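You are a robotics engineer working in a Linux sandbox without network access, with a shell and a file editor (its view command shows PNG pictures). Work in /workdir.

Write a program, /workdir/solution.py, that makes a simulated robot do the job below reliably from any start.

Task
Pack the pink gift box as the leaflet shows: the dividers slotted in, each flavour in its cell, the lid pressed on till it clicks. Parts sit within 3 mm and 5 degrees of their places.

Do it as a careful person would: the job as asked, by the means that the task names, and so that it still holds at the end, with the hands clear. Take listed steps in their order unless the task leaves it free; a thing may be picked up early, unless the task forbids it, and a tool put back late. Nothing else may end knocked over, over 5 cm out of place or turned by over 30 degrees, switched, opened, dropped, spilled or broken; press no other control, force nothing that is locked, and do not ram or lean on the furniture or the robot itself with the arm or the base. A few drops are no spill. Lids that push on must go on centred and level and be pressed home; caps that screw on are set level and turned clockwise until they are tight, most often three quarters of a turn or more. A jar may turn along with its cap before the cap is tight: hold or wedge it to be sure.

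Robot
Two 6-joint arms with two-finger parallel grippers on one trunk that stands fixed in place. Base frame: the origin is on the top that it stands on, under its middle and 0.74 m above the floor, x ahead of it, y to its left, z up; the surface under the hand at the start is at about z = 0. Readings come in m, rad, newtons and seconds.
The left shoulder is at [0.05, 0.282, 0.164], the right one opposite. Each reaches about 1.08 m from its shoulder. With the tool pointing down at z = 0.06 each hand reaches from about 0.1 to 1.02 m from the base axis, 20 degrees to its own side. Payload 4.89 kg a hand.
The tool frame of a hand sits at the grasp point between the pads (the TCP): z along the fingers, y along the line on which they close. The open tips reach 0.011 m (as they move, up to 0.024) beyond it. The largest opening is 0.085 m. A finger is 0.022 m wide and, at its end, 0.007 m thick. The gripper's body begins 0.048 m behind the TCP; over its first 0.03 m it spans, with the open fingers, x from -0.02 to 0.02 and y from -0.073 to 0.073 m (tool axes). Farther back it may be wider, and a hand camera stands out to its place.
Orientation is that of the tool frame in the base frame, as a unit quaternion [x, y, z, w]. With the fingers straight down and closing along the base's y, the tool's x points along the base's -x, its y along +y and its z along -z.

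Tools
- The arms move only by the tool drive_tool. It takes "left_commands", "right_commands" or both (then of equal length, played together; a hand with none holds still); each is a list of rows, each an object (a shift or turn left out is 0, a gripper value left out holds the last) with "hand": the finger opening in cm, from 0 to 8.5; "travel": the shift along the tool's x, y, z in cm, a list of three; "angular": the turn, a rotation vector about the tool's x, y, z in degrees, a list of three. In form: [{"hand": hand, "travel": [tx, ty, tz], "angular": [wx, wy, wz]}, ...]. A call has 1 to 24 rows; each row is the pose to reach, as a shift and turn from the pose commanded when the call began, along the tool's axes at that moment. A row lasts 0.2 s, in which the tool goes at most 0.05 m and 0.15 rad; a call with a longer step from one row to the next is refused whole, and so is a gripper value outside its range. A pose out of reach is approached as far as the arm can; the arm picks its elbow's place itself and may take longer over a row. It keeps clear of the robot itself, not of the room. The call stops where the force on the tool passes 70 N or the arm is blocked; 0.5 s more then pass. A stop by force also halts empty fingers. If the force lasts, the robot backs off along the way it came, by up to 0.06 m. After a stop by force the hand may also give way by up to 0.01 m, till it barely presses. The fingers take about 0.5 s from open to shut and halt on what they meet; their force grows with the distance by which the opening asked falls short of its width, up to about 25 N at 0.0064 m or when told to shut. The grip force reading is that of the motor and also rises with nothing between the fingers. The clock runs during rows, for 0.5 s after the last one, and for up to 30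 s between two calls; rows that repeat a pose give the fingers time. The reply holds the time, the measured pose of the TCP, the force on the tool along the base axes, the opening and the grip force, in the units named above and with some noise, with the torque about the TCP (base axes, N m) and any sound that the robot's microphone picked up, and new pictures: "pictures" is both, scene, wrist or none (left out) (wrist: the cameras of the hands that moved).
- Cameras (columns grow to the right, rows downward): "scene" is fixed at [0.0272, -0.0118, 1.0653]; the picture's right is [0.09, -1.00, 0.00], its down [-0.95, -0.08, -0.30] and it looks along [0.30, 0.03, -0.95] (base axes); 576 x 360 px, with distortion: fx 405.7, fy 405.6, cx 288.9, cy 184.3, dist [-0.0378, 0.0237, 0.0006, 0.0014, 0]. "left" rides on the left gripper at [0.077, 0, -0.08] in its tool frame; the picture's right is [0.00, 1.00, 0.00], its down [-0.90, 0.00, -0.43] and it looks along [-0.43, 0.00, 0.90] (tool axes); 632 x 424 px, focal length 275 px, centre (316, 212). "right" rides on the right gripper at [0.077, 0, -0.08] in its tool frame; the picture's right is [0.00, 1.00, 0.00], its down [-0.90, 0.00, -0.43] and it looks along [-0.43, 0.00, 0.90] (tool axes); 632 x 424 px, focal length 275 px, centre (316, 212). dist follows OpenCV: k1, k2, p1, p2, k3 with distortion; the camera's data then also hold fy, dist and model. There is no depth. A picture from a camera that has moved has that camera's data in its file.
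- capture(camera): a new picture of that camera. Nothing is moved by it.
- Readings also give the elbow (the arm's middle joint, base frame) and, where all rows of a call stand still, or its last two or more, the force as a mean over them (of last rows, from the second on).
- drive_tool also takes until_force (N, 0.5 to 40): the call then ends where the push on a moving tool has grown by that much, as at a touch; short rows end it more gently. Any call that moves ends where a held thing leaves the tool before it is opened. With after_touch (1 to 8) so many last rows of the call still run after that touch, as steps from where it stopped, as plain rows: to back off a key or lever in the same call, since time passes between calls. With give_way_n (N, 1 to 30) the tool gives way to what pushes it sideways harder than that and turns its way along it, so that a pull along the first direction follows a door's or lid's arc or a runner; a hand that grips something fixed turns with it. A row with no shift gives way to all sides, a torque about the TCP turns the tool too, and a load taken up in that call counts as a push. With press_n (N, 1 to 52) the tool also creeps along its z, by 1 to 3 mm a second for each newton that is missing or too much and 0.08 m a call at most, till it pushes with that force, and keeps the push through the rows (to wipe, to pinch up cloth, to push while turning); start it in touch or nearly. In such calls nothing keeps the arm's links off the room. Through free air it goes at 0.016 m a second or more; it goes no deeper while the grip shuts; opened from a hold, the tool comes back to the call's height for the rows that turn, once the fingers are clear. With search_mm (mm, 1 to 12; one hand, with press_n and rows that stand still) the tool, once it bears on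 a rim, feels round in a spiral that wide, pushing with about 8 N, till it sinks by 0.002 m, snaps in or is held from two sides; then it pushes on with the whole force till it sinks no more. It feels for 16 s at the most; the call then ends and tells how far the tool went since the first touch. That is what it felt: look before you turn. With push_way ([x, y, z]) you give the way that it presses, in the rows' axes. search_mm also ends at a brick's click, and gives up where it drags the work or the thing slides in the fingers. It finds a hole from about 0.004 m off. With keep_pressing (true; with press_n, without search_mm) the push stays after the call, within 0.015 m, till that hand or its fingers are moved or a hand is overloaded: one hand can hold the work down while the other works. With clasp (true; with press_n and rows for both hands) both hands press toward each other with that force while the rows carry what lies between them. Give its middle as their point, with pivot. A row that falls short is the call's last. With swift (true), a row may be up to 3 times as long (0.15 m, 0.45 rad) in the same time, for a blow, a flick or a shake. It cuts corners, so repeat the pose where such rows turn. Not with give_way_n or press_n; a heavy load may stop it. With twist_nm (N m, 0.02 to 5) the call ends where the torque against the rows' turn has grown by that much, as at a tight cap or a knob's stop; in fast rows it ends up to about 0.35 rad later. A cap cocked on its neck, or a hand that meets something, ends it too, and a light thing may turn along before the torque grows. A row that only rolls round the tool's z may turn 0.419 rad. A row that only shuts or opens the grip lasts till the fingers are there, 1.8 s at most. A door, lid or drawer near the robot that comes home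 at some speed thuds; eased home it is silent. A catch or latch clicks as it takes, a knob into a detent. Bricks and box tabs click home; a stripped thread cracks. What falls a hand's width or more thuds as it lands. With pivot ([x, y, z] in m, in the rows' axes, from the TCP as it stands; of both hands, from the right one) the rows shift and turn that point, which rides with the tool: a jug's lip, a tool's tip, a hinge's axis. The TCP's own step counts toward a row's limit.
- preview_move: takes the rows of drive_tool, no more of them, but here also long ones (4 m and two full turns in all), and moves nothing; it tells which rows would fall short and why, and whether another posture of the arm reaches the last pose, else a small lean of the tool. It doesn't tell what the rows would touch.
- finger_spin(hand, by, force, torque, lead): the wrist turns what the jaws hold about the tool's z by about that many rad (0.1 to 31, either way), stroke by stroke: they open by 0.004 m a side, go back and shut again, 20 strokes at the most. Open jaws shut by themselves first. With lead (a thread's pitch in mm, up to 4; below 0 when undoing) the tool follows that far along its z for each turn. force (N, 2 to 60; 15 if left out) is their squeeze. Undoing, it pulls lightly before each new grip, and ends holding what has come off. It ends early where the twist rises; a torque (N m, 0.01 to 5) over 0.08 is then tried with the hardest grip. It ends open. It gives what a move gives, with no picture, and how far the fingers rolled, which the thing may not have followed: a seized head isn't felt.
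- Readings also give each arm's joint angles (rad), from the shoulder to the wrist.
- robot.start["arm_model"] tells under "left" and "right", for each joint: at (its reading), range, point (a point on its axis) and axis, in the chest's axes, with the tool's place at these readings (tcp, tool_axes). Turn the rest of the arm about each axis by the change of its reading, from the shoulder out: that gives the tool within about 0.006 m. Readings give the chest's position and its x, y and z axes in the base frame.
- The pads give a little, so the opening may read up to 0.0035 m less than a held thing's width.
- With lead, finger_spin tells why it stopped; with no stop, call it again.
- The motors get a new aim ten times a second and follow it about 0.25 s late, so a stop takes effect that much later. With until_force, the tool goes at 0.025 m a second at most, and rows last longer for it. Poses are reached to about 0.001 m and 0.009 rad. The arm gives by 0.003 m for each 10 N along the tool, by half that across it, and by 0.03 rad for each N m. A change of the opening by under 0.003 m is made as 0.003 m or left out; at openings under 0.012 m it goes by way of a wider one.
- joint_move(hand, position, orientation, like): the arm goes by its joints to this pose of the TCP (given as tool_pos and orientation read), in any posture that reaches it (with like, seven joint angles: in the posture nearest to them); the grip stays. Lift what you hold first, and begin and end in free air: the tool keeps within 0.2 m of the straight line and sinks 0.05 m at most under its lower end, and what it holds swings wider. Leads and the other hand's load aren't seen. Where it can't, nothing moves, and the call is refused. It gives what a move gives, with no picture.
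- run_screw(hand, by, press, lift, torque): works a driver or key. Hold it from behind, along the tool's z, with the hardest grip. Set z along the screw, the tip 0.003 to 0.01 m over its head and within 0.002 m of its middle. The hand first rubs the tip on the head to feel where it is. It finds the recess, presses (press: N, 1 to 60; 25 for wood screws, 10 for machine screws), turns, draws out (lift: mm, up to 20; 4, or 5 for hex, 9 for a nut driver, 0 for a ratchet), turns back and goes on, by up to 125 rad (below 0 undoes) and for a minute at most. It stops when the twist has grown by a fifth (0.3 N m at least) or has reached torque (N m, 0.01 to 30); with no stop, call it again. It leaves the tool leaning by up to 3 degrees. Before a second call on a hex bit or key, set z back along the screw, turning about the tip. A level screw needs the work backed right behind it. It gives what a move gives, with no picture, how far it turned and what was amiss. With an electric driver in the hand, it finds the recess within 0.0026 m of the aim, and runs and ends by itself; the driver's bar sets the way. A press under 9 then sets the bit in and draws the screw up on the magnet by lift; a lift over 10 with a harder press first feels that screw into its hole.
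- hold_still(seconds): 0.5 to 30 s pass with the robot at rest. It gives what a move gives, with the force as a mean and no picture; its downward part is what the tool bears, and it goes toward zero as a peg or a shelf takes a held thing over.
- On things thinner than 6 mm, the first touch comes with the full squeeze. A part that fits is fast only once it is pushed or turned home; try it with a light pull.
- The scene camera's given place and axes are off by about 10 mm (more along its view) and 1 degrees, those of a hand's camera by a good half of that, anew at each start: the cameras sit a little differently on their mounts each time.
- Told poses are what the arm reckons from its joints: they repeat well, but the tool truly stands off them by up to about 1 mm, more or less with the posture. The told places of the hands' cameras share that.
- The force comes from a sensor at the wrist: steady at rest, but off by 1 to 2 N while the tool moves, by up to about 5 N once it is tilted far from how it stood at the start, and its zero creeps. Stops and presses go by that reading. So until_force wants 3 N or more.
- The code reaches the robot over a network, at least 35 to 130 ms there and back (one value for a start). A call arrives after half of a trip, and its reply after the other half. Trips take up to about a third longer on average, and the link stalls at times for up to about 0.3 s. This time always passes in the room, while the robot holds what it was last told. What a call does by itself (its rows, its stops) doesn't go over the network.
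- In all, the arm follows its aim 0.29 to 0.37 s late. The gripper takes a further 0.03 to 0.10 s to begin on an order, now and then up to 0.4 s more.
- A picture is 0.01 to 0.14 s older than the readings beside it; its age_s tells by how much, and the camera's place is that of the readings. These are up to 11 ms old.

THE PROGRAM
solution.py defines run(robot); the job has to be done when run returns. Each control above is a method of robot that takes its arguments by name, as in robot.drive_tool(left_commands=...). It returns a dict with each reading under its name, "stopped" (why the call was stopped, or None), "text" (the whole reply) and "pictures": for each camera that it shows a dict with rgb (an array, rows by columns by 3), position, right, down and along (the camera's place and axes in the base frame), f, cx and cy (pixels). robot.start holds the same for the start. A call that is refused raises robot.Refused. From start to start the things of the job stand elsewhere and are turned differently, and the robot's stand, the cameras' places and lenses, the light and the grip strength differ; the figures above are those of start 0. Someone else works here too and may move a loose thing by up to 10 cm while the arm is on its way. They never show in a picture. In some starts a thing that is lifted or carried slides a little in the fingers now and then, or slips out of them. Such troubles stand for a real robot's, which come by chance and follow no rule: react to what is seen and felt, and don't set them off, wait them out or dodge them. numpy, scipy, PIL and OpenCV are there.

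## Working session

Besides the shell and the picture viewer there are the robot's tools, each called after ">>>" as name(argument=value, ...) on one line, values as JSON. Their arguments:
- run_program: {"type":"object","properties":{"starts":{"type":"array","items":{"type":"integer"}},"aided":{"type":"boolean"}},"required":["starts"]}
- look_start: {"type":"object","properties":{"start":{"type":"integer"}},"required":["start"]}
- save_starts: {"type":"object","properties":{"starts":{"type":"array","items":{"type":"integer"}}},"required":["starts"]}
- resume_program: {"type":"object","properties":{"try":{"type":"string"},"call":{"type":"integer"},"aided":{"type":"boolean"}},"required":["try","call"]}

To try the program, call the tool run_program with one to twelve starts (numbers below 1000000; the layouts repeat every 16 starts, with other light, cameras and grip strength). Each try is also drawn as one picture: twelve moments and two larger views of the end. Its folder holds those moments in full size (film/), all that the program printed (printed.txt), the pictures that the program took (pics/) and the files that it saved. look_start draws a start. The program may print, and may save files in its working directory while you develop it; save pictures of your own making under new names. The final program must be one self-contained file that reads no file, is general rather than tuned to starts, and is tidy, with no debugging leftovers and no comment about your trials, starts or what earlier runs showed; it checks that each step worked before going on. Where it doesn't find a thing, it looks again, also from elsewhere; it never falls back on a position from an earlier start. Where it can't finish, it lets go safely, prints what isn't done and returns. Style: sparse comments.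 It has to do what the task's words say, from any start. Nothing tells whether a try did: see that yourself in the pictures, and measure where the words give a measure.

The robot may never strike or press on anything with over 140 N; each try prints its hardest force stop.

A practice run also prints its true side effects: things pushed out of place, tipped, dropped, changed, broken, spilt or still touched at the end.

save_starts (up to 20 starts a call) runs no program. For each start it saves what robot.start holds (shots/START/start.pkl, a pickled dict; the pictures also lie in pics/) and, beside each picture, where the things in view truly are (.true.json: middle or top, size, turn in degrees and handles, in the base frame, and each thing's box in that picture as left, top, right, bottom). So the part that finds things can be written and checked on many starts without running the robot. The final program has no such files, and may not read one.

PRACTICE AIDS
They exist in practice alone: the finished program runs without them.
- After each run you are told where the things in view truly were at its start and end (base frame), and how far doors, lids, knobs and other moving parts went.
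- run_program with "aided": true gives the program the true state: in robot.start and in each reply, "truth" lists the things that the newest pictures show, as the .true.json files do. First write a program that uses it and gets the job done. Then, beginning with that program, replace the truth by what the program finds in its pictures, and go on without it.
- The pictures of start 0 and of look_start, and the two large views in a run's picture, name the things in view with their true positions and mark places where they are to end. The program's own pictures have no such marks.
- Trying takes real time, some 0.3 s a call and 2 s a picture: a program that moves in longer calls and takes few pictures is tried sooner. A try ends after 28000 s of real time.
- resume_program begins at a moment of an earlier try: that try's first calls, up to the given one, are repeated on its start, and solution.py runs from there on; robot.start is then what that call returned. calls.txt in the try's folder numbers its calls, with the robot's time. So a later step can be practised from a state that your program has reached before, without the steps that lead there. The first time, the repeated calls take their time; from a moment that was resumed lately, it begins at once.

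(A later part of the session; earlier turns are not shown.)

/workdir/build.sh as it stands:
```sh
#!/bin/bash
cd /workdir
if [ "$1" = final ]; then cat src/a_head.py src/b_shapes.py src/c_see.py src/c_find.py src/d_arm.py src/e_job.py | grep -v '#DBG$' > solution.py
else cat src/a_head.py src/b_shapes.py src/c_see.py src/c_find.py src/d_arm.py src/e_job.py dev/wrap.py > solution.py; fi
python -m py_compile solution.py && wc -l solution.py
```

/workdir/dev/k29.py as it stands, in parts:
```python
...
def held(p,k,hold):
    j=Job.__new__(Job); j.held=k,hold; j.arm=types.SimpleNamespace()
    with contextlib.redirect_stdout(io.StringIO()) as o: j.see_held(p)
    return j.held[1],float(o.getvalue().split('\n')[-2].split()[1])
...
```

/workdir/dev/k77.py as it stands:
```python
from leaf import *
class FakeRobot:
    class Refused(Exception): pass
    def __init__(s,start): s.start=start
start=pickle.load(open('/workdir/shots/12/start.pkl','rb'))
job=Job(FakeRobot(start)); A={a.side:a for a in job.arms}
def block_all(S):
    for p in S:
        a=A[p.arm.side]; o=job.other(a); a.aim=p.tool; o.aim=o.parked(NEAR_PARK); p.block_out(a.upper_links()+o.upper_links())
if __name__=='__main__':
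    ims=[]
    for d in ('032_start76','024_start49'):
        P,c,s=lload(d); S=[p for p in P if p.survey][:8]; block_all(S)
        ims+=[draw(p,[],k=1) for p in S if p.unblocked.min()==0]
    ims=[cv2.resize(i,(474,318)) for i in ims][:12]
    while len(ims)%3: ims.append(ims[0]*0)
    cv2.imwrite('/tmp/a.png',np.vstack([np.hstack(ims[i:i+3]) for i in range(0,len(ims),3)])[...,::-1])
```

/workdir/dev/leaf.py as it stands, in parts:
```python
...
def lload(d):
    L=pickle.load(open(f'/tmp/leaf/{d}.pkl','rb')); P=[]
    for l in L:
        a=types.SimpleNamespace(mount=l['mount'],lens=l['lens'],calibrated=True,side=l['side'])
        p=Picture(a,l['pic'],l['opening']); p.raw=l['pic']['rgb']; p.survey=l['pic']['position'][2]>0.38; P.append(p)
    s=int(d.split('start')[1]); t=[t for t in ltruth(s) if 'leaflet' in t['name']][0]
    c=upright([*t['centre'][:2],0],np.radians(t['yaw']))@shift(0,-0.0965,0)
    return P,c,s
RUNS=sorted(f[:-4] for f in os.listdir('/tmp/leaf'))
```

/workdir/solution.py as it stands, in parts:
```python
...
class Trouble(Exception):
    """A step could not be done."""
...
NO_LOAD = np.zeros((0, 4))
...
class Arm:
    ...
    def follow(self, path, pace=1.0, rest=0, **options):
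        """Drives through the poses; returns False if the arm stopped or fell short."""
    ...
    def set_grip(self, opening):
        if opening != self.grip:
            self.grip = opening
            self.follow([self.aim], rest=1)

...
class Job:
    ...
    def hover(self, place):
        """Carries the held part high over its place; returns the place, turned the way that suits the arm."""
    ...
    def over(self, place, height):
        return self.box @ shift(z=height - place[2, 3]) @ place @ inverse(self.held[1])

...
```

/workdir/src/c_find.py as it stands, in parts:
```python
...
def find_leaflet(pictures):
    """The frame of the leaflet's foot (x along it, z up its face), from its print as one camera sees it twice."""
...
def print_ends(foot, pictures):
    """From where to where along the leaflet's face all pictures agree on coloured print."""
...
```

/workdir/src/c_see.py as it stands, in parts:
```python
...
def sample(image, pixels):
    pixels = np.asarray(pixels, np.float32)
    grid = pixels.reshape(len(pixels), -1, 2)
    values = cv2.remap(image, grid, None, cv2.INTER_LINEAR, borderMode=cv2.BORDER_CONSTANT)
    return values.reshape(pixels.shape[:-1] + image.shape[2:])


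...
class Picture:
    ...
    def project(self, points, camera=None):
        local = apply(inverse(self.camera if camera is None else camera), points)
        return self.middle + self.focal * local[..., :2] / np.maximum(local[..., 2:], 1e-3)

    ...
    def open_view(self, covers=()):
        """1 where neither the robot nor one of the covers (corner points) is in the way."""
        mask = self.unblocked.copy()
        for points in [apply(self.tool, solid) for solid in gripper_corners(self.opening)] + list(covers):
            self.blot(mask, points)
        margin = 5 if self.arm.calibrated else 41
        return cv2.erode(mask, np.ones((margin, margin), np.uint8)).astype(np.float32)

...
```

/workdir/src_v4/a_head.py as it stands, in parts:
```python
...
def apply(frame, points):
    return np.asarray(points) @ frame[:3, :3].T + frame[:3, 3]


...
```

```bash
cd /workdir && cat dev/k74.py dev/k71.py dev/wrap.py dev/drop2.py dev/off.py; ls runs | tail -30
```

```text
from off import *
class FakeRobot:
    class Refused(Exception): pass
    def __init__(s,start): s.start=start
start=pickle.load(open('/workdir/shots/15/start.pkl','rb'))
run='033_start95'
arms,P,N=off_pics(run)
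off_cal(arms,P,N,upright((0.281,0.006,0),np.radians(83)))
Q=[P[n] for n in N[:16]]; ov=Q[:4]+Q[8:12]
job=Job(FakeRobot(start)); job.see_leaflet(ov); job.box=job.facing(upright((0.281,0.006,0),np.radians(83)))
job.note(ov)
bare = plan_view(ov, lambda picture: picture.colour("white"), 0.0, WORK_MIDDLE, WORK_RADIUS) > 0.4
job.bare = (ndimage.distance_transform_edt(bare) - ndimage.distance_transform_edt(~bare)).astype(np.float32) * CELL
job.packed={i:s for i,s in enumerate(STEPS[:3])}; job.kind='pandan'; job.upset=True
job.loose['teal']=[]; job.loose['white']=[]; job.loose['pandan']=[x for x in job.loose['pandan'] if x[1][1,3]<0.24]
sv=[P[n] for n in (229,232,236)]
job.see_box(sv)
import copy as cp
keep=cp.deepcopy(job.loose)
for d in ((0,0),(0.0007,0.0003),(-0.0005,0.0008),(0.001,-0.001)):
    job.loose=cp.deepcopy(keep); print('--')
    pt=(job.box@STEPS[3][1])[:3,3]
    job.note(sv,pt[:2]+d,0.2)
    s,f=job.loose['pandan'][0]
    pl=job.plans('pandan',f,STEPS[3][1]); print(len(pl),np.degrees(Rotation.from_matrix((inverse(job.box)@f)[:3,:3]).as_euler('ZYX')).round(),[(p[0].side,p[1],p[3].cost) for p in pl[:3]])
from off import *
class FakeRobot:
    class Refused(Exception): pass
    def __init__(s,start): s.start=start
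run='033_start92'
arms,P,N=off_pics(run)
off_cal(arms,P,N,upright((0.316,0.074,0),np.pi/2))
Q=[P[n] for n in N[:16]]; ov=Q[:4]+Q[8:12]
for kind in FLAVOURS:
    print(kind,[(round(float(s),2),(f[:3,3]*1000).round().tolist()) for s,f in find(kind,ov,WORK_MIDDLE,WORK_RADIUS)])
fr=upright((0.16,0.323,0.008),np.radians(-75))
for n in N[:16]:
    p=P[n]
    if p.shows(fr[:3,3]+(0,0,0.05)):
        s,f=match_loose('chocolate',fr,[p]); print(n,p.arm.side,round(float(s),2),match.last)
print(match_loose('chocolate',fr,ov),match.last)
sv=[P[n] for n in (405,408,411)]
for nm,found in(('up',find('chocolate',sv,WORK_MIDDLE,WORK_RADIUS)),('ly',find('chocolate',sv,WORK_MIDDLE,WORK_RADIUS,True)),('tu',find_tumbled('chocolate',sv,WORK_MIDDLE,WORK_RADIUS))):
    print(nm,[(round(float(s),2),(f[:3,3]*1000).round().tolist(),is_lying(f)) for s,f in found if s>0.1])
ns=N[:4]+N[8:12]+[365,369,395,398,405,408,411,417,421,426]
sheet(P,ns,crop=(0,632,0,424),size=300,cols=6)
ims=[cv2.putText(cv2.resize(P[n].raw,(316,212),interpolation=cv2.INTER_AREA),str(n),(2,16),0,0.6,(0,0,255),2) for n in ns+ns[-2:]]
cv2.imwrite('/tmp/a.png',np.vstack([np.hstack(ims[i:i+5]) for i in range(0,20,5)])[...,::-1])


import pickle, sys, traceback, time
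np.set_printoptions(precision=2, suppress=True, linewidth=200, legacy='1.25')
LOG = []
_run = run
class Spy:
    def __init__(s, r): s.r = r; s.start = r.start; s.Refused = r.Refused; s.n = 0
    def __getattr__(s, k):
        f = getattr(s.r, k)
        def g(**kw):
            rep = f(**kw); s.n += 1; s.last = rep
            odd = [(a, b) for a, b in rep.items() if not a.startswith(('left', 'right', 'chest', 'pictures', 'truth', 'text', 'stopped', 'taken', 'head', 'stops so')) and a != 't']
            if odd and k != 'preview_move': print('  ODD', s.n, k, str(odd)[:400])
            return rep
        return g
_look = Arm.look
def look(self):
    p = _look(self); rep = self.robot.last; j = JOB[0]
    LOG.append(dict(side=self.side, pic=rep['pictures'][self.side], opening=self.opening, truth=rep.get('truth'), lens=self.lens.copy(), mount=self.mount.copy(),
                    box=j.box, held=j.held, packed=dict(j.packed), loose={k: list(v) for k, v in j.loose.items()}, leaflet=j.behind, aims=[a.aim for a in j.arms], call=self.robot.n, name=sys._getframe(1).f_code.co_name))
    print('[%d/%d]' % (len(LOG) - 1, self.robot.n), end=' ')
    return p
Arm.look = look
JOB = []
_init = Job.__init__
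def init(self, robot): JOB.append(self); _init(self, robot)
Job.__init__ = init
def run(robot):
    out = sys.stdout; sys.stdout = open('out.txt', 'w', buffering=1); t0 = time.time()
    try: _run(Spy(robot))
    except BaseException: traceback.print_exc(file=sys.stdout)
    print('END cpu %.0f real %.0f' % (time.process_time(), time.time() - t0))
    for l in LOG: l['final'] = {a.side: a.lens for a in JOB[0].arms}
    pickle.dump(LOG, open('log.pkl', 'wb'))
    sys.stdout = out
    print(''.join(open('out.txt').readlines()[-3:])[-400:])

_fetch, DROPPED = Job.fetch, set()
def fetch(self, kind, place):
    _fetch(self, kind, place)
    step = len(self.packed)
    if step in DROPPED or step not in DROP_STEPS: return
    DROPPED.add(step)
    rng = np.random.default_rng(int(self.box[0, 3] * 1e3) + step)
    arm = self.arm
    far = rng.choice([0.006, 0.015, 0.025]); a = rng.uniform(0, 7)
    goal = shift(far * np.cos(a), far * np.sin(a), -0.015) @ arm.aim @ nudge(np.r_[0, 0, 0, rng.normal(0, 1, 3) * (0.04, 0.04, 0.03 + 5 * far)])
    self.try_go(arm, goal)
    arm.load = NO_LOAD
    arm.set_grip(0.085)
    raise Trouble("DROPPED")
Job.fetch = fetch
DROP_STEPS = range(10)
from v import *
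import json,io,contextlib
def off_pics(run,openings=None):
    ref=pickle.load(open('/workdir/runs/016_start7/log.pkl','rb')); mounts={l['side']:l['mount'] for l in ref}; del ref
    arms={k:types.SimpleNamespace(mount=mounts[k],lens=np.eye(4),calibrated=False,side=k) for k in mounts}
    class Lazy(dict):
        def __missing__(s,n):
            f=glob.glob(f'/workdir/runs/{run}/pics/{n:03d}_*t.png')[0]; shot=json.load(open(f[:-3]+'json')); shot['rgb']=cv2.imread(f)[...,::-1].copy()
            p=Picture(arms[f[:-4].split('_')[-1]],shot,0.085); p.raw=shot['rgb']; s[n]=p; return p
    P=Lazy(); N=sorted({int(os.path.basename(f).split('_')[0]) for f in glob.glob(f'/workdir/runs/{run}/pics/*t.png')})[1:]
    return arms,P,N
def off_cal(arms,P,N,box):
    for side in arms:
        Q=[P[n] for n in N[:17] if P[n].arm.side==side][:8]
        b=fit(SHAPES['box'],box,Q,ON_TABLE,(20,12,8,4),calibrate=True)[0]; arms[side].calibrated=True
        b,q=fit(SHAPES['box'],b,Q,ON_TABLE,(4,3,2),calibrate=True); print(side,q,b[:2,3]*1000,arms[side].lens[:3,3]*1000,np.degrees(rotvec(arms[side].lens)))
def sheet(P,ns,crop=(156,476,60,380),size=320,cols=4):
    ims=[]
    for n in ns:
        im=cv2.resize(P[n].raw[crop[2]:crop[3],crop[0]:crop[1]],(size,size),interpolation=cv2.INTER_CUBIC); cv2.putText(im,str(n),(2,16),0,0.6,(0,0,255),2); ims.append(im)
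    while len(ims)%cols: ims.append(ims[0]*0)
    cv2.imwrite('/tmp/a.png',np.vstack([np.hstack(ims[i:i+cols]) for i in range(0,len(ims),cols)])[...,::-1])
def timeline(run,N,lo,hi):
    L=[l.split() for l in open(f'/workdir/runs/{run}/calls.txt')]; it=iter(N); out=[]; t0=0; cur=0
    for l in L:
        t=float(l[1])
        if l[3].startswith('cap'):
            cur=next(it,0); s='[%d/%s]'%(cur,l[0])
        elif l[3].startswith('pre'): s=''
        else: s='%.1f'%(t-t0)
        t0=t
        if lo<=cur<=hi and s: out.append(s)
    print(' '.join(out))
030_start10
030_start3
030_start69
031_start10
031_start3
031_start69
032_start76
032_start77
032_start78
032_start79
032_start80
032_start81
032_start82
032_start83
032_start84
032_start85
032_start86
032_start87
033_start76
033_start88
033_start89
033_start90
033_start91
033_start92
033_start93
033_start94
033_start95
033_start96
033_start97
033_start98
```

```bash
cd /workdir/dev; time python k74.py 2>&1 | cut -c1-400; df -h /workdir | tail -1
```

```text
left 0.9893816746392754 [280.83   6.76] [  6.31   2.25 -11.71] [ 0.31 -0.37  0.11]
right 0.9972385211138359 [282.55   5.76] [ -0.33   1.1  -15.42] [-0.28 -0.27 -0.48]
leaflet [476.26  29.01   0.  ] 0.225 (222, np.int64(132), 332)
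noted teal [(np.float32(0.69), [0.142, -0.056, 0.001], '')]
noted white [(np.float32(0.78), [0.077, -0.238, 0.001], ''), (np.float32(0.76), [0.278, -0.21, 0.004], '')]
noted lid [(np.float32(0.62), [0.395, -0.189, 0.0], '')]
noted pandan [(np.float32(0.84), [0.305, 0.278, 0.008], ''), (np.float32(0.8), [0.359, 0.199, 0.009], '')]
noted vanilla [(np.float32(0.9), [0.352, 0.31, 0.008], ''), (np.float32(0.77), [0.406, 0.231, 0.008], '')]
noted chocolate [(np.float32(0.83), [0.256, 0.245, 0.009], ''), (np.float32(0.82), [0.311, 0.166, 0.009], '')]
box 0.97 [0.15 0.4 ] 0.31
--
noted lid [(np.float32(0.98), [0.392, -0.189, 0.0], '')]
noted pandan [(np.float32(0.84), [0.281, -0.012, 0.029], ''), (np.float32(0.8), [0.359, 0.199, 0.009], ''), (np.float32(0.41), [0.347, 0.173, 0.03], ''), (np.float32(0.31), [0.263, -0.184, 0.021], 'lying')]
noted vanilla [(np.float32(0.9), [0.352, 0.31, 0.008], ''), (np.float32(0.77), [0.406, 0.231, 0.008], '')]
noted chocolate [(np.float32(0.83), [0.256, 0.245, 0.009], ''), (np.float32(0.82), [0.311, 0.166, 0.009], '')]
96 [-179.  -41.   -0.] [('right', 0.9, 0.0), ('right', 2.65, 0.0), ('right', 0.9, 0.0)]
--
noted lid [(np.float32(0.99), [0.392, -0.189, 0.0], '')]
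noted pandan [(np.float32(0.84), [0.281, -0.012, 0.029], ''), (np.float32(0.8), [0.359, 0.199, 0.009], ''), (np.float32(0.31), [0.263, -0.184, 0.021], 'lying')]
noted vanilla [(np.float32(0.9), [0.352, 0.31, 0.008], ''), (np.float32(0.77), [0.406, 0.231, 0.008], '')]
noted chocolate [(np.float32(0.83), [0.256, 0.245, 0.009], ''), (np.float32(0.82), [0.311, 0.166, 0.009], '')]
96 [-179.  -41.   -0.] [('right', 0.9, 0.0), ('right', 2.65, 0.0), ('right', 0.9, 0.0)]
--
noted lid [(np.float32(0.98), [0.392, -0.189, 0.0], '')]
noted pandan [(np.float32(0.7), [0.278, -0.009, 0.037], ''), (np.float32(0.8), [0.359, 0.199, 0.009], ''), (np.float32(0.31), [0.263, -0.184, 0.021], 'lying')]
noted vanilla [(np.float32(0.9), [0.352, 0.31, 0.008], ''), (np.float32(0.77), [0.406, 0.231, 0.008], '')]
noted chocolate [(np.float32(0.83), [0.256, 0.245, 0.009], ''), (np.float32(0.82), [0.311, 0.166, 0.009], '')]
96 [-2. 47. -4.] [('right', 0.9, 0.012), ('right', 0.9, 0.012), ('right', 2.65, 0.012)]
--
noted lid [(np.float32(0.98), [0.392, -0.189, 0.0], '')]
noted pandan [(np.float32(0.7), [0.278, -0.009, 0.037], ''), (np.float32(0.8), [0.359, 0.199, 0.009], ''), (np.float32(0.31), [0.263, -0.184, 0.021], 'lying')]
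noted vanilla [(np.float32(0.9), [0.352, 0.31, 0.008], ''), (np.float32(0.77), [0.406, 0.231, 0.008], '')]
noted chocolate [(np.float32(0.83), [0.256, 0.245, 0.009], ''), (np.float32(0.82), [0.311, 0.166, 0.009], '')]
96 [-2. 47. -4.] [('right', 0.9, 0.012), ('right', 0.9, 0.012), ('right', 2.65, 0.012)]
/dev/vda        252G   14G   68G  17% /
real	0m52.820s
user	0m52.715s
sys	0m1.089s
```

```bash
cd /workdir/dev && time python k71.py 2>&1 | cut -c1-400; cd /workdir && ./build.sh
```

```text
left 0.9947557520338216 [317.66  74.42] [ 5.23 -1.6   1.68] [-0.04  0.72 -0.4 ]
right 0.9849870458769976 [314.87  73.65] [-2.29  4.29 -2.37] [ 0.58 -0.03  0.59]
pandan [(0.61, [217.0, 338.0, 8.0]), (0.45, [243.0, 243.0, 10.0]), (0.0, [549.0, 256.0, 9.0]), (0.0, [460.0, -82.0, 12.0])]
vanilla [(0.67, [272.0, 354.0, 6.0]), (0.56, [298.0, 260.0, 8.0]), (0.1, [466.0, 61.0, 4.0]), (0.02, [466.0, -70.0, 8.0]), (0.0, [534.0, 55.0, 4.0])]
chocolate [(0.53, [185.0, 230.0, 8.0]), (0.19, [161.0, 323.0, 8.0]), (0.0, [67.0, -480.0, 8.0]), (0.0, [447.0, 68.0, 6.0]), (0.0, [480.0, -78.0, 2.0]), (0.0, [524.0, 216.0, 8.0]), (0.0, [237.0, -472.0, 8.0])]
12 left 0.65 (0.9405279563292587, np.float32(0.4600874))
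19 left 0.77 (0.8626532010424771, np.float32(0.55370605))
48 right 0.0 (0.291474404401361, np.float32(0.14833398))
51 right 0.03 (0.5201758908281313, np.float32(0.18016048))
(np.float32(0.19425419), array([[ 0.26,  0.97,  0.  ,  0.16],
       [-0.97,  0.26, -0.  ,  0.32],
       [-0.  , -0.  ,  1.  ,  0.01],
       [ 0.  ,  0.  ,  0.  ,  1.  ]])) (0.4895730590465956, np.float32(0.32855228))
up []
ly []
tu [(0.24, [193.0, -282.0, 19.0], True), (0.24, [292.0, -479.0, 30.0], True), (0.18, [199.0, -169.0, 9.0], True), (0.14, [255.0, -479.0, 37.0], True)]
1785 solution.py
real	0m18.085s
user	0m19.181s
sys	0m0.811s
```

>>> run_program(starts=[92,95,76,0], aided=true)

```text
start 92: the program ran to its end; ended at 615 s after 433 calls; force stops 0; side effects: none; picture: runs/034_start92/film.png
truly, at the start (base frame, m): pink gift box middle [0.316, 0.074, 0.023], turned 90.0 degrees; short teal divider middle [0.11, 0.039, 0.02], turned 175.0 degrees; long white divider middle [0.076, -0.167, 0.02], turned -37.0 degrees; long white divider middle [0.218, 0.08, 0.02], turned -81.0 degrees; pandan filled cracker middle [0.216, 0.338, 0.039], turned -75.0 degrees; vanilla filled cracker middle [0.272, 0.353, 0.039], turned -75.0 degrees; pandan filled cracker middle [0.241, 0.245, 0.039], turned -75.0 degrees; vanilla filled cracker middle [0.297, 0.26, 0.039], turned -75.0 degrees; chocolate filled cracker middle [0.185, 0.23, 0.039], turned -75.0 degrees; clear gift box lid middle [0.491, -0.295, 0.032], turned 162.0 degrees; gift box leaflet middle [0.539, 0.061, 0.133], turned -90.0 degrees; cracker rack middle [0.228, 0.291, 0.012], turned -75.0 degrees
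truly, at the end (base frame, m): pink gift box middle [0.316, 0.076, 0.023], turned 90.0 degrees; short teal divider middle [0.316, 0.076, 0.024], turned 180.0 degrees; long white divider middle [0.298, 0.076, 0.024], turned -90.0 degrees; long white divider middle [0.334, 0.076, 0.024], turned -90.0 degrees; pandan filled cracker middle [0.316, 0.039, 0.035], turned -90.0 degrees; vanilla filled cracker middle [0.279, 0.037, 0.035], turned -90.0 degrees; chocolate filled cracker middle [0.317, 0.114, 0.035], turned -90.0 degrees; pandan filled cracker middle [0.28, 0.115, 0.035], turned -90.0 degrees; vanilla filled cracker middle [0.353, 0.114, 0.035], turned -90.0 degrees; chocolate filled cracker middle [0.353, 0.037, 0.035], turned -90.0 degrees; clear gift box lid middle [0.316, 0.076, 0.066], turned 90.0 degrees; snack box tuck flap middle [0.329, -0.69, 0.248], turned to 0.0 degrees (shut 90.0, open 0.0); snack box lid middle [0.329, -0.69, 0.143], turned to 0.0 degrees (shut 90.0, open 0.0); snack box left lid wing middle [0.329, -0.565, 0.146], turned to 0.0 degrees (shut 90.0, open 0.0); snack box right lid wing middle [0.329, -0.815, 0.146], turned to 0.0 degrees (shut 90.0, open 0.0); snack box back wall middle [0.329, -0.69, 0.036], turned to 90.0 degrees (shut 90.0, open 0.0)
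truly, parts that move: snack box tuck flap turns from 90 (shut) to 0 (open) degrees: 0 at the start, 0 to 0 on the way, 0 at the end; snack box lid turns from 90 (shut) to 0 (open) degrees: 0 at the start, 0 to 0 on the way, 0 at the end; snack box right lid wing turns from 90 (shut) to 0 (open) degrees: 0 at the start, 0 to 0 on the way, 0 at the end; snack box back wall turns from 90 (shut) to 0 (open) degrees: 90 at the start, 90 to 90 on the way, 90 at the end; snack box right wall top turns from 90 (shut) to 0 (open) degrees: 90 at the start, 90 to 90 on the way, 90 at the end; snack box left outer wall turns from 90 (shut) to 0 (open) degrees: 89.6 at the start, 89.6 to 89.6 on the way, 89.6 at the end; snack box left lid wing turns from 90 (shut) to 0 (open) degrees: 0 at the start, 0 to 0 on the way, 0 at the end; snack box left back ear turns from 90 (shut) to 0 (open) degrees: 89.6 at the start, 89.6 to 89.6 on the way, 89.6 at the end
[74/425] [75/428] box 0.59 [0.04 0.6 ] 0.05
seated lid 0.98 [ 0.09  0.1  -0.04] [ 0.02  0.01 -0.58]
END cpu 27 real 724

start 95: the program ran to its end; ended at 657 s after 431 calls; force stops 0; side effects: none; picture: runs/034_start95/film.png
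truly, at the start (base frame, m): pink gift box middle [0.281, 0.006, 0.023], turned 83.0 degrees; short teal divider middle [0.141, -0.057, 0.02], turned 4.0 degrees; long white divider middle [0.075, -0.236, 0.02], turned -61.0 degrees; long white divider middle [0.279, -0.211, 0.028], turned -88.0 degrees; pandan filled cracker middle [0.303, 0.278, 0.039], turned -55.0 degrees; vanilla filled cracker middle [0.351, 0.311, 0.039], turned -55.0 degrees; chocolate filled cracker middle [0.255, 0.245, 0.039], turned -55.0 degrees; pandan filled cracker middle [0.358, 0.199, 0.039], turned -55.0 degrees; vanilla filled cracker middle [0.405, 0.232, 0.039], turned -55.0 degrees; chocolate filled cracker middle [0.31, 0.166, 0.039], turned -55.0 degrees; clear gift box lid middle [0.393, -0.189, 0.032], turned -93.0 degrees; gift box leaflet middle [0.574, 0.03, 0.133], turned -90.0 degrees; cracker rack middle [0.33, 0.239, 0.012], turned -55.0 degrees; divider rack middle [0.239, -0.212, 0.01], turned -88.0 degrees
truly, at the end (base frame, m): pink gift box middle [0.282, 0.005, 0.023], turned 83.0 degrees; short teal divider middle [0.282, 0.005, 0.024], turned -7.0 degrees; long white divider middle [0.264, 0.007, 0.024], turned -97.0 degrees; long white divider middle [0.301, 0.003, 0.024], turned -97.0 degrees; pandan filled cracker middle [0.277, -0.032, 0.035], turned -97.0 degrees; vanilla filled cracker middle [0.323, 0.038, 0.035], turned -97.0 degrees; chocolate filled cracker middle [0.314, -0.038, 0.035], turned -97.0 degrees; pandan filled cracker middle [0.249, 0.047, 0.035], turned -97.0 degrees; vanilla filled cracker middle [0.241, -0.029, 0.035], turned -96.0 degrees; chocolate filled cracker middle [0.287, 0.043, 0.035], turned -97.0 degrees; clear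 gift box lid middle [0.282, 0.005, 0.066], turned -97.0 degrees; snack box tuck flap middle [0.329, -0.69, 0.248], turned to 0.0 degrees (shut 90.0, open 0.0); snack box lid middle [0.329, -0.69, 0.143], turned to 0.0 degrees (shut 90.0, open 0.0); snack box left lid wing middle [0.329, -0.565, 0.146], turned to 0.0 degrees (shut 90.0, open 0.0); snack box right lid wing middle [0.329, -0.815, 0.146], turned to 0.0 degrees (shut 90.0, open 0.0); snack box back wall middle [0.329, -0.69, 0.036], turned to 90.0 degrees (shut 90.0, open 0.0)
truly, parts that move: snack box lid turns from 90 (shut) to 0 (open) degrees: 0 at the start, 0 to 0 on the way, 0 at the end; snack box left lid wing turns from 90 (shut) to 0 (open) degrees: 0 at the start, 0 to 0 on the way, 0 at the end; snack box back wall turns from 90 (shut) to 0 (open) degrees: 90 at the start, 90 to 90 on the way, 90 at the end; snack box left wall top turns from 90 (shut) to 0 (open) degrees: 90 at the start, 90 to 90 on the way, 90 at the end; snack box left outer wall turns from 90 (shut) to 0 (open) degrees: 89.6 at the start, 89.6 to 89.6 on the way, 89.6 at the end; snack box tuck flap turns from 90 (shut) to 0 (open) degrees: 0 at the start, 0 to 0 on the way, 0 at the end; snack box right lid wing turns from 90 (shut) to 0 (open) degrees: 0 at the start, 0 to 0 on the way, 0 at the end
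[74/424] [75/427] box 0.79 [ 1.1  -1.06] 0.02
seated lid 1.04 [-0.3  -0.6   0.04] [ 0.1  -0.01 -0.23]
END cpu 26 real 746

start 76: the program ran to its end; ended at 619 s after 432 calls; force stops 0; side effects: none; picture: runs/034_start76/film.png
truly, at the start (base frame, m): pink gift box middle [0.316, 0.074, 0.023], turned 90.0 degrees; short teal divider middle [0.11, 0.039, 0.02], turned 175.0 degrees; long white divider middle [0.076, -0.167, 0.02], turned -37.0 degrees; long white divider middle [0.218, 0.08, 0.02], turned -81.0 degrees; pandan filled cracker middle [0.216, 0.338, 0.039], turned -75.0 degrees; vanilla filled cracker middle [0.272, 0.353, 0.039], turned -75.0 degrees; chocolate filled cracker middle [0.16, 0.323, 0.039], turned -75.0 degrees; pandan filled cracker middle [0.241, 0.245, 0.039], turned -75.0 degrees; vanilla filled cracker middle [0.297, 0.26, 0.039], turned -75.0 degrees; chocolate filled cracker middle [0.185, 0.23, 0.039], turned -75.0 degrees; clear gift box lid middle [0.491, -0.295, 0.032], turned 162.0 degrees; gift box leaflet middle [0.539, 0.061, 0.133], turned -90.0 degrees; cracker rack middle [0.228, 0.291, 0.012], turned -75.0 degrees
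truly, at the end (base frame, m): pink gift box middle [0.318, 0.077, 0.023], turned 90.0 degrees; short teal divider middle [0.317, 0.077, 0.024], turned -180.0 degrees; long white divider middle [0.299, 0.077, 0.024], turned -90.0 degrees; long white divider middle [0.336, 0.077, 0.024], turned -90.0 degrees; pandan filled cracker middle [0.318, 0.039, 0.035], turned -90.0 degrees; vanilla filled cracker middle [0.281, 0.038, 0.035], turned -89.0 degrees; chocolate filled cracker middle [0.318, 0.115, 0.035], turned -90.0 degrees; pandan filled cracker middle [0.281, 0.115, 0.035], turned -90.0 degrees; vanilla filled cracker middle [0.354, 0.116, 0.035], turned -90.0 degrees; chocolate filled cracker middle [0.355, 0.039, 0.035], turned -90.0 degrees; clear gift box lid middle [0.318, 0.077, 0.066], turned 90.0 degrees; snack box tuck flap middle [0.329, -0.69, 0.248], turned to 0.0 degrees (shut 90.0, open 0.0); snack box lid middle [0.329, -0.69, 0.143], turned to 0.0 degrees (shut 90.0, open 0.0); snack box left lid wing middle [0.329, -0.565, 0.146], turned to 0.0 degrees (shut 90.0, open 0.0); snack box right lid wing middle [0.329, -0.815, 0.146], turned to 0.0 degrees (shut 90.0, open 0.0); snack box back wall middle [0.329, -0.69, 0.036], turned to 90.0 degrees (shut 90.0, open 0.0)
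truly, parts that move: snack box lid turns from 90 (shut) to 0 (open) degrees: 0 at the start, 0 to 0 on the way, 0 at the end; snack box left lid wing turns from 90 (shut) to 0 (open) degrees: 0 at the start, 0 to 0 on the way, 0 at the end; snack box back wall turns from 90 (shut) to 0 (open) degrees: 90 at the start, 90 to 90 on the way, 90 at the end; snack box left wall top turns from 90 (shut) to 0 (open) degrees: 90 at the start, 90 to 90 on the way, 90 at the end; snack box left inner wall turns from 90 (shut) to 0 (open) degrees: 90 at the start, 90 to 90 on the way, 90 at the end; snack box tuck flap turns from 90 (shut) to 0 (open) degrees: 0 at the start, 0 to 0 on the way, 0 at the end; snack box right lid wing turns from 90 (shut) to 0 (open) degrees: 0 at the start, 0 to 0 on the way, 0 at the end
[74/424] [75/427] box 0.72 [0.55 0.93] -0.09
seated lid 1.05 [-0.07 -0.22 -0.15] [ 0.01  0.   -0.  ]
END cpu 28 real 728

start 0: the program ran to its end; ended at 679 s after 461 calls; force stops 0; side effects: none; picture: runs/034_start0/film.png
truly, at the start (base frame, m): pink gift box middle [0.387, 0.015, 0.023], turned -106.0 degrees; short teal divider middle [0.17, -0.327, 0.02], turned 115.0 degrees; long white divider middle [0.275, -0.245, 0.028], turned -90.0 degrees; long white divider middle [0.144, -0.017, 0.02], turned -38.0 degrees; pandan filled cracker middle [0.295, 0.279, 0.039], turned -84.0 degrees; vanilla filled cracker middle [0.352, 0.285, 0.039], turned -84.0 degrees; chocolate filled cracker middle [0.237, 0.274, 0.039], turned -84.0 degrees; pandan filled cracker middle [0.304, 0.184, 0.039], turned -84.0 degrees; vanilla filled cracker middle [0.362, 0.189, 0.039], turned -84.0 degrees; chocolate filled cracker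 middle [0.246, 0.178, 0.039], turned -84.0 degrees; clear gift box lid middle [0.459, -0.288, 0.032], turned 65.0 degrees; gift box leaflet middle [0.61, 0.053, 0.133], turned -91.0 degrees; cracker rack middle [0.299, 0.231, 0.012], turned -84.0 degrees; divider rack middle [0.275, -0.245, 0.01], turned -90.0 degrees
truly, at the end (base frame, m): pink gift box middle [0.388, 0.013, 0.023], turned -106.0 degrees; short teal divider middle [0.388, 0.013, 0.024], turned 164.0 degrees; long white divider middle [0.406, 0.007, 0.024], turned -106.0 degrees; long white divider middle [0.371, 0.018, 0.024], turned 74.0 degrees; pandan filled cracker middle [0.364, 0.06, 0.035], turned -106.0 degrees; vanilla filled cracker middle [0.435, 0.039, 0.035], turned -106.0 degrees; chocolate filled cracker middle [0.399, 0.05, 0.035], turned -106.0 degrees; pandan filled cracker middle [0.378, -0.024, 0.035], turned -106.0 degrees; vanilla filled cracker middle [0.342, -0.014, 0.035], turned -107.0 degrees; chocolate filled cracker middle [0.413, -0.035, 0.035], turned -107.0 degrees; clear gift box lid middle [0.388, 0.013, 0.066], turned 74.0 degrees; snack box tuck flap middle [0.379, -0.74, 0.248], turned to 0.0 degrees (shut 90.0, open 0.0); snack box left lid wing middle [0.379, -0.615, 0.146], turned to 0.0 degrees (shut 90.0, open 0.0); snack box lid middle [0.379, -0.74, 0.143], turned to 0.0 degrees (shut 90.0, open 0.0); snack box right lid wing middle [0.379, -0.865, 0.146], turned to 0.0 degrees (shut 90.0, open 0.0); snack box left wall top middle [0.305, -0.636, 0.071], turned to 90.0 degrees (shut 90.0, open 0.0)
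truly, parts that move: snack box left lid wing turns from 90 (shut) to 0 (open) degrees: 0 at the start, 0 to 0 on the way, 0 at the end; snack box left wall top turns from 90 (shut) to 0 (open) degrees: 90 at the start, 90 to 90 on the way, 90 at the end; snack box back wall turns from 90 (shut) to 0 (open) degrees: 90 at the start, 90 to 90 on the way, 90 at the end; snack box left outer wall turns from 90 (shut) to 0 (open) degrees: 89.6 at the start, 89.6 to 89.6 on the way, 89.6 at the end; snack box tuck flap turns from 90 (shut) to 0 (open) degrees: 0 at the start, 0 to 0 on the way, 0 at the end; snack box lid turns from 90 (shut) to 0 (open) degrees: 0 at the start, 0 to 0 on the way, 0 at the end; snack box right lid wing turns from 90 (shut) to 0 (open) degrees: 0 at the start, 0 to 0 on the way, 0 at the end
[76/454] [77/457] box 0.79 [ 1.19 -1.31] -0.04
seated lid 1.02 [-0.12 -0.23 -0.07] [ 0.16  0.   -0.2 ]
END cpu 31 real 796
```

```bash
cd /workdir && python dev/res.py 034 2>&1 | cut -c1-220 | head -60; ls runs/034_start95 start0 start0/pics; ls pics | head
```

```text
034_start0 |teal Lf <17/75 STOP None ["row 15 (row 15: the arm would meet the robot's body; short> <17/75 missed [ 0.25 0.4 -0.46] [-0.18 -0.23 -5.33]> <17/75 teal: the fingers did not get it> Lf taps2 P2 |whit Lf |whit 
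034_start76 |teal R |whit R |whit R taps1 |pand Rf |pand Rf |vani Rf |vani Rf |choc Rf |choc Rf |lid Rf snap@24.59 box0.72 <75/427 END cpu 28 real 728>
034_start92 |teal R |whit R taps1 |whit R taps2 |pand Rf |pand Rf |vani Rf box0.77 |vani Rf |choc Rf |choc Rf |lid Rf snap@15.35 box0.59 <75/428 END cpu 27 real 724>
034_start95 |teal R |whit Lf |whit Lf |pand Lf |pand Lf |vani Lf |vani Lf |choc Lf |choc Lf |lid Lf snap@19.76 box0.79 <75/427 END cpu 26 real 746>
runs/034_start95:
calls.txt
film
film.png
log.pkl
out.txt
pics
printed.txt
solution.py

start0:
pics

start0/pics:
000_left.json
000_left.png
000_right.json
000_right.png
000_scene.json
000_scene.png
a.png
b.png
c.png
l.png
m0.png
m1.png
m2.png
m3.png
p1.png
```

View /workdir/runs/034_start95/film.png

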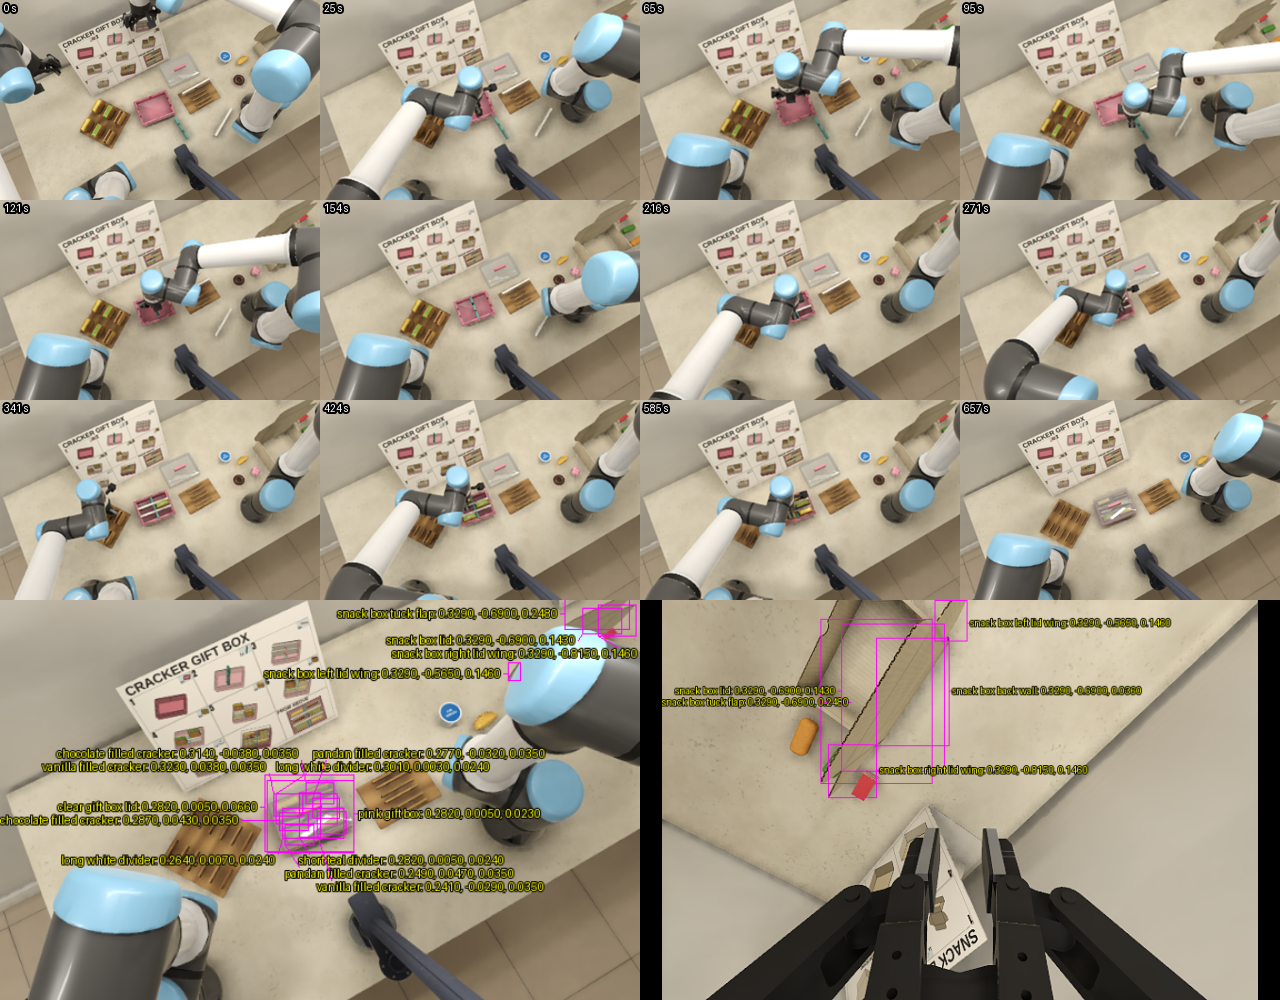

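```bash
cd /workdir/dev && cat leaf.py k78.py | head -70; ls /tmp/leaf | head -60; grep -n "17/75\|STOP\|missed\|plan\|close" ../runs/034_start0/out.txt | head -20 | cut -c1-260
```

```text
from off import *
import re
def ltruth(s):
    T=json.load(open(glob.glob(f'/workdir/shots/{s%16}/pics/*scene.true.json')[0])); T=T if isinstance(T,list) else T.get('things',T)
    return T
def lload(d):
    L=pickle.load(open(f'/tmp/leaf/{d}.pkl','rb')); P=[]
    for l in L:
        a=types.SimpleNamespace(mount=l['mount'],lens=l['lens'],calibrated=True,side=l['side'])
        p=Picture(a,l['pic'],l['opening']); p.raw=l['pic']['rgb']; p.survey=l['pic']['position'][2]>0.38; P.append(p)
    s=int(d.split('start')[1]); t=[t for t in ltruth(s) if 'leaflet' in t['name']][0]
    c=upright([*t['centre'][:2],0],np.radians(t['yaw']))@shift(0,-0.0965,0)
    return P,c,s
RUNS=sorted(f[:-4] for f in os.listdir('/tmp/leaf'))
from k77 import *
for d in [r for r in RUNS if r[:3] in('026','032','033','024')][int(sys.argv[1])::2]:
    P,c,s=lload(d); S=[p for p in P if p.survey][:8]; res=[]
    for masked in (0,1):
        if masked: block_all(S)
        row=[]
        for kind,n in (('teal',1),('white',2),*((f,2) for f in FLAVOURS),('lid',1)):
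            f=find(kind,S,WORK_MIDDLE,WORK_RADIUS)+(find(kind,S,WORK_MIDDLE,WORK_RADIUS,True) if kind in DIVIDERS else [])
            f=[x[0] for x in distinct(kind,f)]+[0,0]
            row+=[f[n-1],f[n]]
        res.append(row)
    pickle.dump(res,open(f'/tmp/leaf_{d}.res','wb'))
    print('%-12s %2d'%(d,s%16),' '.join('%2.0f>%2.0f'%(99*a,99*b)+(' |' if i%2 else '') for i,(a,b) in enumerate(zip(*res))),flush=True)
016_start0.pkl
016_start11.pkl
016_start14.pkl
016_start2.pkl
016_start4.pkl
016_start5.pkl
016_start7.pkl
016_start9.pkl
019_start12.pkl
019_start15.pkl
019_start21.pkl
019_start6.pkl
020_start1.pkl
020_start12.pkl
020_start15.pkl
020_start6.pkl
021_start12.pkl
021_start15.pkl
021_start2.pkl
021_start6.pkl
022_start33.pkl
022_start34.pkl
022_start36.pkl
022_start38.pkl
022_start39.pkl
022_start41.pkl
022_start44.pkl
022_start47.pkl
023_start33.pkl
023_start36.pkl
023_start38.pkl
023_start39.pkl
024_start48.pkl
024_start49.pkl
024_start50.pkl
024_start51.pkl
024_start52.pkl
024_start53.pkl
024_start54.pkl
024_start55.pkl
024_start56.pkl
024_start57.pkl
024_start58.pkl
024_start59.pkl
025_start60.pkl
025_start61.pkl
025_start62.pkl
025_start63.pkl
026_start64.pkl
026_start65.pkl
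026_start66.pkl
026_start67.pkl
026_start68.pkl
026_start69.pkl
026_start70.pkl
026_start71.pkl
026_start72.pkl
026_start73.pkl
026_start74.pkl
026_start75.pkl
15:plan teal left 2.65 0.012 0.0313 [ 170.31 -325.39    1.05]
16:[16/72] [17/75] close 0.99 [ 2.31 -1.38 -0.57] [-0.42 -0.7   1.92] [ 169.95 -328.05    0.44]
17:STOP None ["row 15 (row 15: the arm would meet the robot's body; short by 0.003 m and 0.0 rad)"]
18:missed [ 0.25  0.4  -0.46] [-0.18 -0.23 -5.33]
20:plan teal left 2.65 0.02 0.0313 [ 169.95 -328.05    0.44]
21:[18/84] [19/87] close 0.99 [ 0.34  0.18 -0.32] [ 0.9  -0.52 -0.01] [ 170.26 -328.28    0.12]
33:plan white left 2.65 0.0 0.0318 [144.23 -16.33   0.31]
34:[24/124] [25/127] close 0.92 [0.   1.75 0.38] [ 1.22  0.23 -0.06] [143.14 -17.71   0.68]
44:plan white left 2.65 0.0 0.0318 [ 272.24 -244.84    6.22]
45:[30/161] [31/164] close 0.87 [-0.31  0.21  1.8 ] [0.97 0.53 0.08] [ 272.13 -245.16    8.02]
57:plan pandan left 2.65 0.0 0.0426 [304.23 183.64   7.53]
58:[36/201] [37/204] close 0.77 [-1.04  0.51  1.25] [ 0.01  0.25 -0.26] [303.83 182.56   8.77]
68:plan pandan left 2.65 0.0 0.0426 [295.14 279.42   6.94]
69:[42/237] [43/240] close 0.84 [-0.75  0.52  1.16] [0.13 0.18 0.01] [294.7  278.62   8.1 ]
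79:plan vanilla left 2.65 0.0 0.0426 [352.62 284.5    7.27]
80:[48/273] [49/276] close 0.86 [-0.25  0.22  1.27] [-0.04 -0.32 -0.14] [352.43 284.23   8.54]
90:plan vanilla left 2.65 0.0 0.0426 [362.28 188.95   7.8 ]
91:[54/309] [55/312] close 0.81 [0.09 0.12 0.27] [-0.15 -0.2  -0.12] [362.15 189.03   8.07]
101:plan chocolate left 2.65 0.0 0.0426 [246.34 177.97   7.83]
102:[60/345] [61/348] close 0.84 [-0.34  0.22  0.51] [-0.11 -0.25  0.08] [246.15 177.6    8.35]
```

```bash
cd /workdir/dev && cat > k79.py <<'E'
from leaf import *
ims=[]
for s in range(48,64):
    d=[r for r in RUNS if r.endswith('start%d'%s)][0]
    P,c,_=lload(d); S=[p for p in P if p.survey][:8]
    foot=find_leaflet(S); ends=print_ends(foot,S); mid=ends.mean()
    along,up=np.linspace(-0.2,0.2,480)+mid,np.linspace(0.27,0.0,324)
    face=apply(foot,np.stack(np.broadcast_arrays(along,0.0,up[:,None]),-1))
    best=None
    for p in P:
        px=p.project(face); seen=sample(p.open_view(),px)>0.99
        reg=(slice(220,320),slice(320,470))
        area=cv2.contourArea(px[[220,220,319,319],[320,469,469,320]].astype(np.float32))
        sc=area*(seen[reg].mean()>0.97)
        if best is None or sc>best[0]: best=(sc,sample(p.raw,px))
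    im=cv2.resize(best[1][200:,300:],(315,217)); cv2.putText(im,str(s%16),(2,16),0,0.6,(0,0,255),2); ims.append(im)
cv2.imwrite('/tmp/a.png',np.vstack([np.hstack(ims[i:i+4]) for i in range(0,16,4)])[...,::-1])
E
python k79.py > /dev/null; ls -la /tmp/a.png
```

```text
-rw-r--r-- 1 agent agent 1406928 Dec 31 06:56 /tmp/a.png
```

View /tmp/a.png

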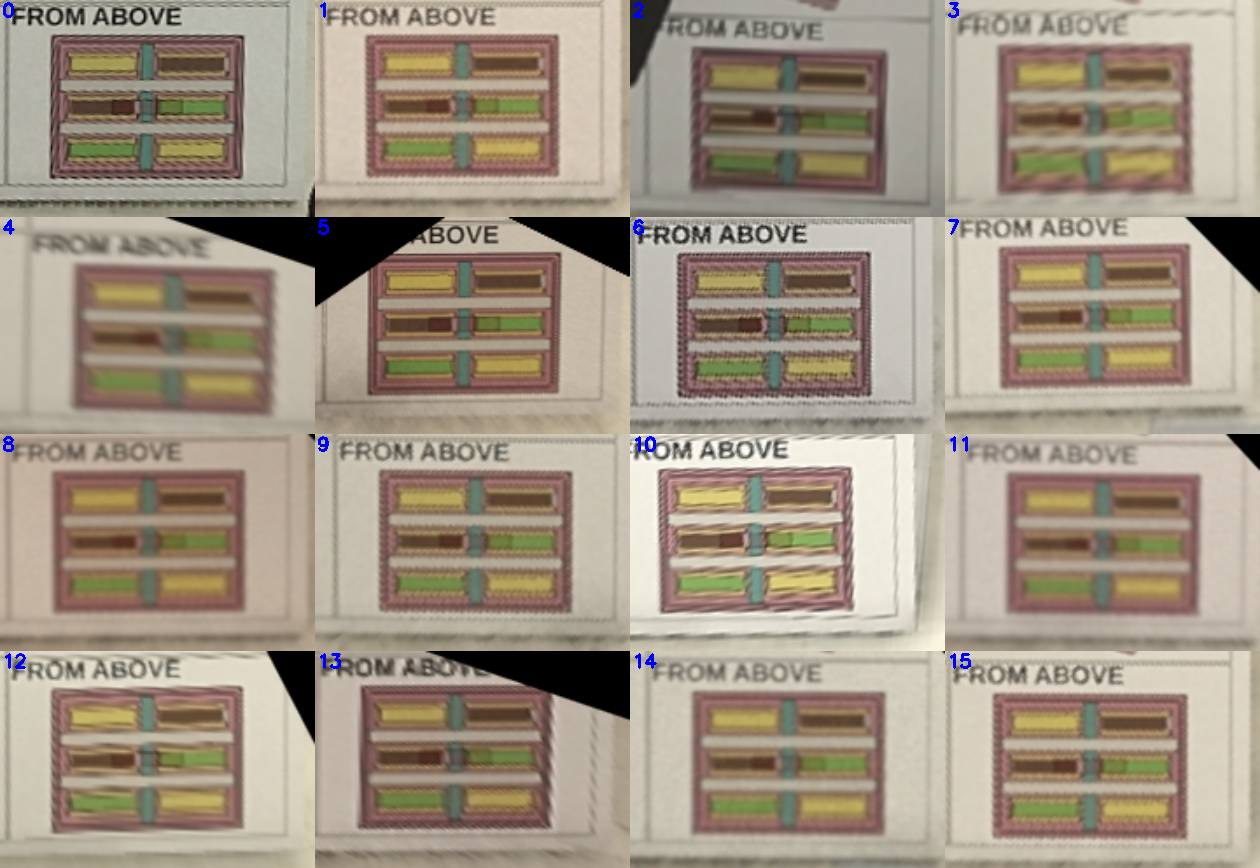

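```bash
cd /workdir && cat > dev/drop3.py <<'E'

_bring, DROPPED = Job.bring, set()
def bring(self, place):
    step = len(self.packed)
    rng = np.random.default_rng(int(self.box[0, 3] * 1e3) + step)
    if step in DROPPED or rng.random() > 0.5: return _bring(self, place)
    DROPPED.add(step)
    arm = self.arm
    turned = self.hover(place)
    low = rng.random() < 0.4
    if low: arm.follow([self.over(turned, 0.078 if self.held[0] == "lid" else 0.07)], pace=0.2, rest=1, until_force=4)
    print("DROPPING", self.held[0], low)
    arm.load = NO_LOAD
    arm.set_grip(arm.opening + 0.006)
    arm.follow([arm.aim], rest=3)
    raise Trouble("DROPPED")
Job.bring = bring
E
./build.sh && cat dev/drop3.py >> solution.py
```

```text
1785 solution.py
```

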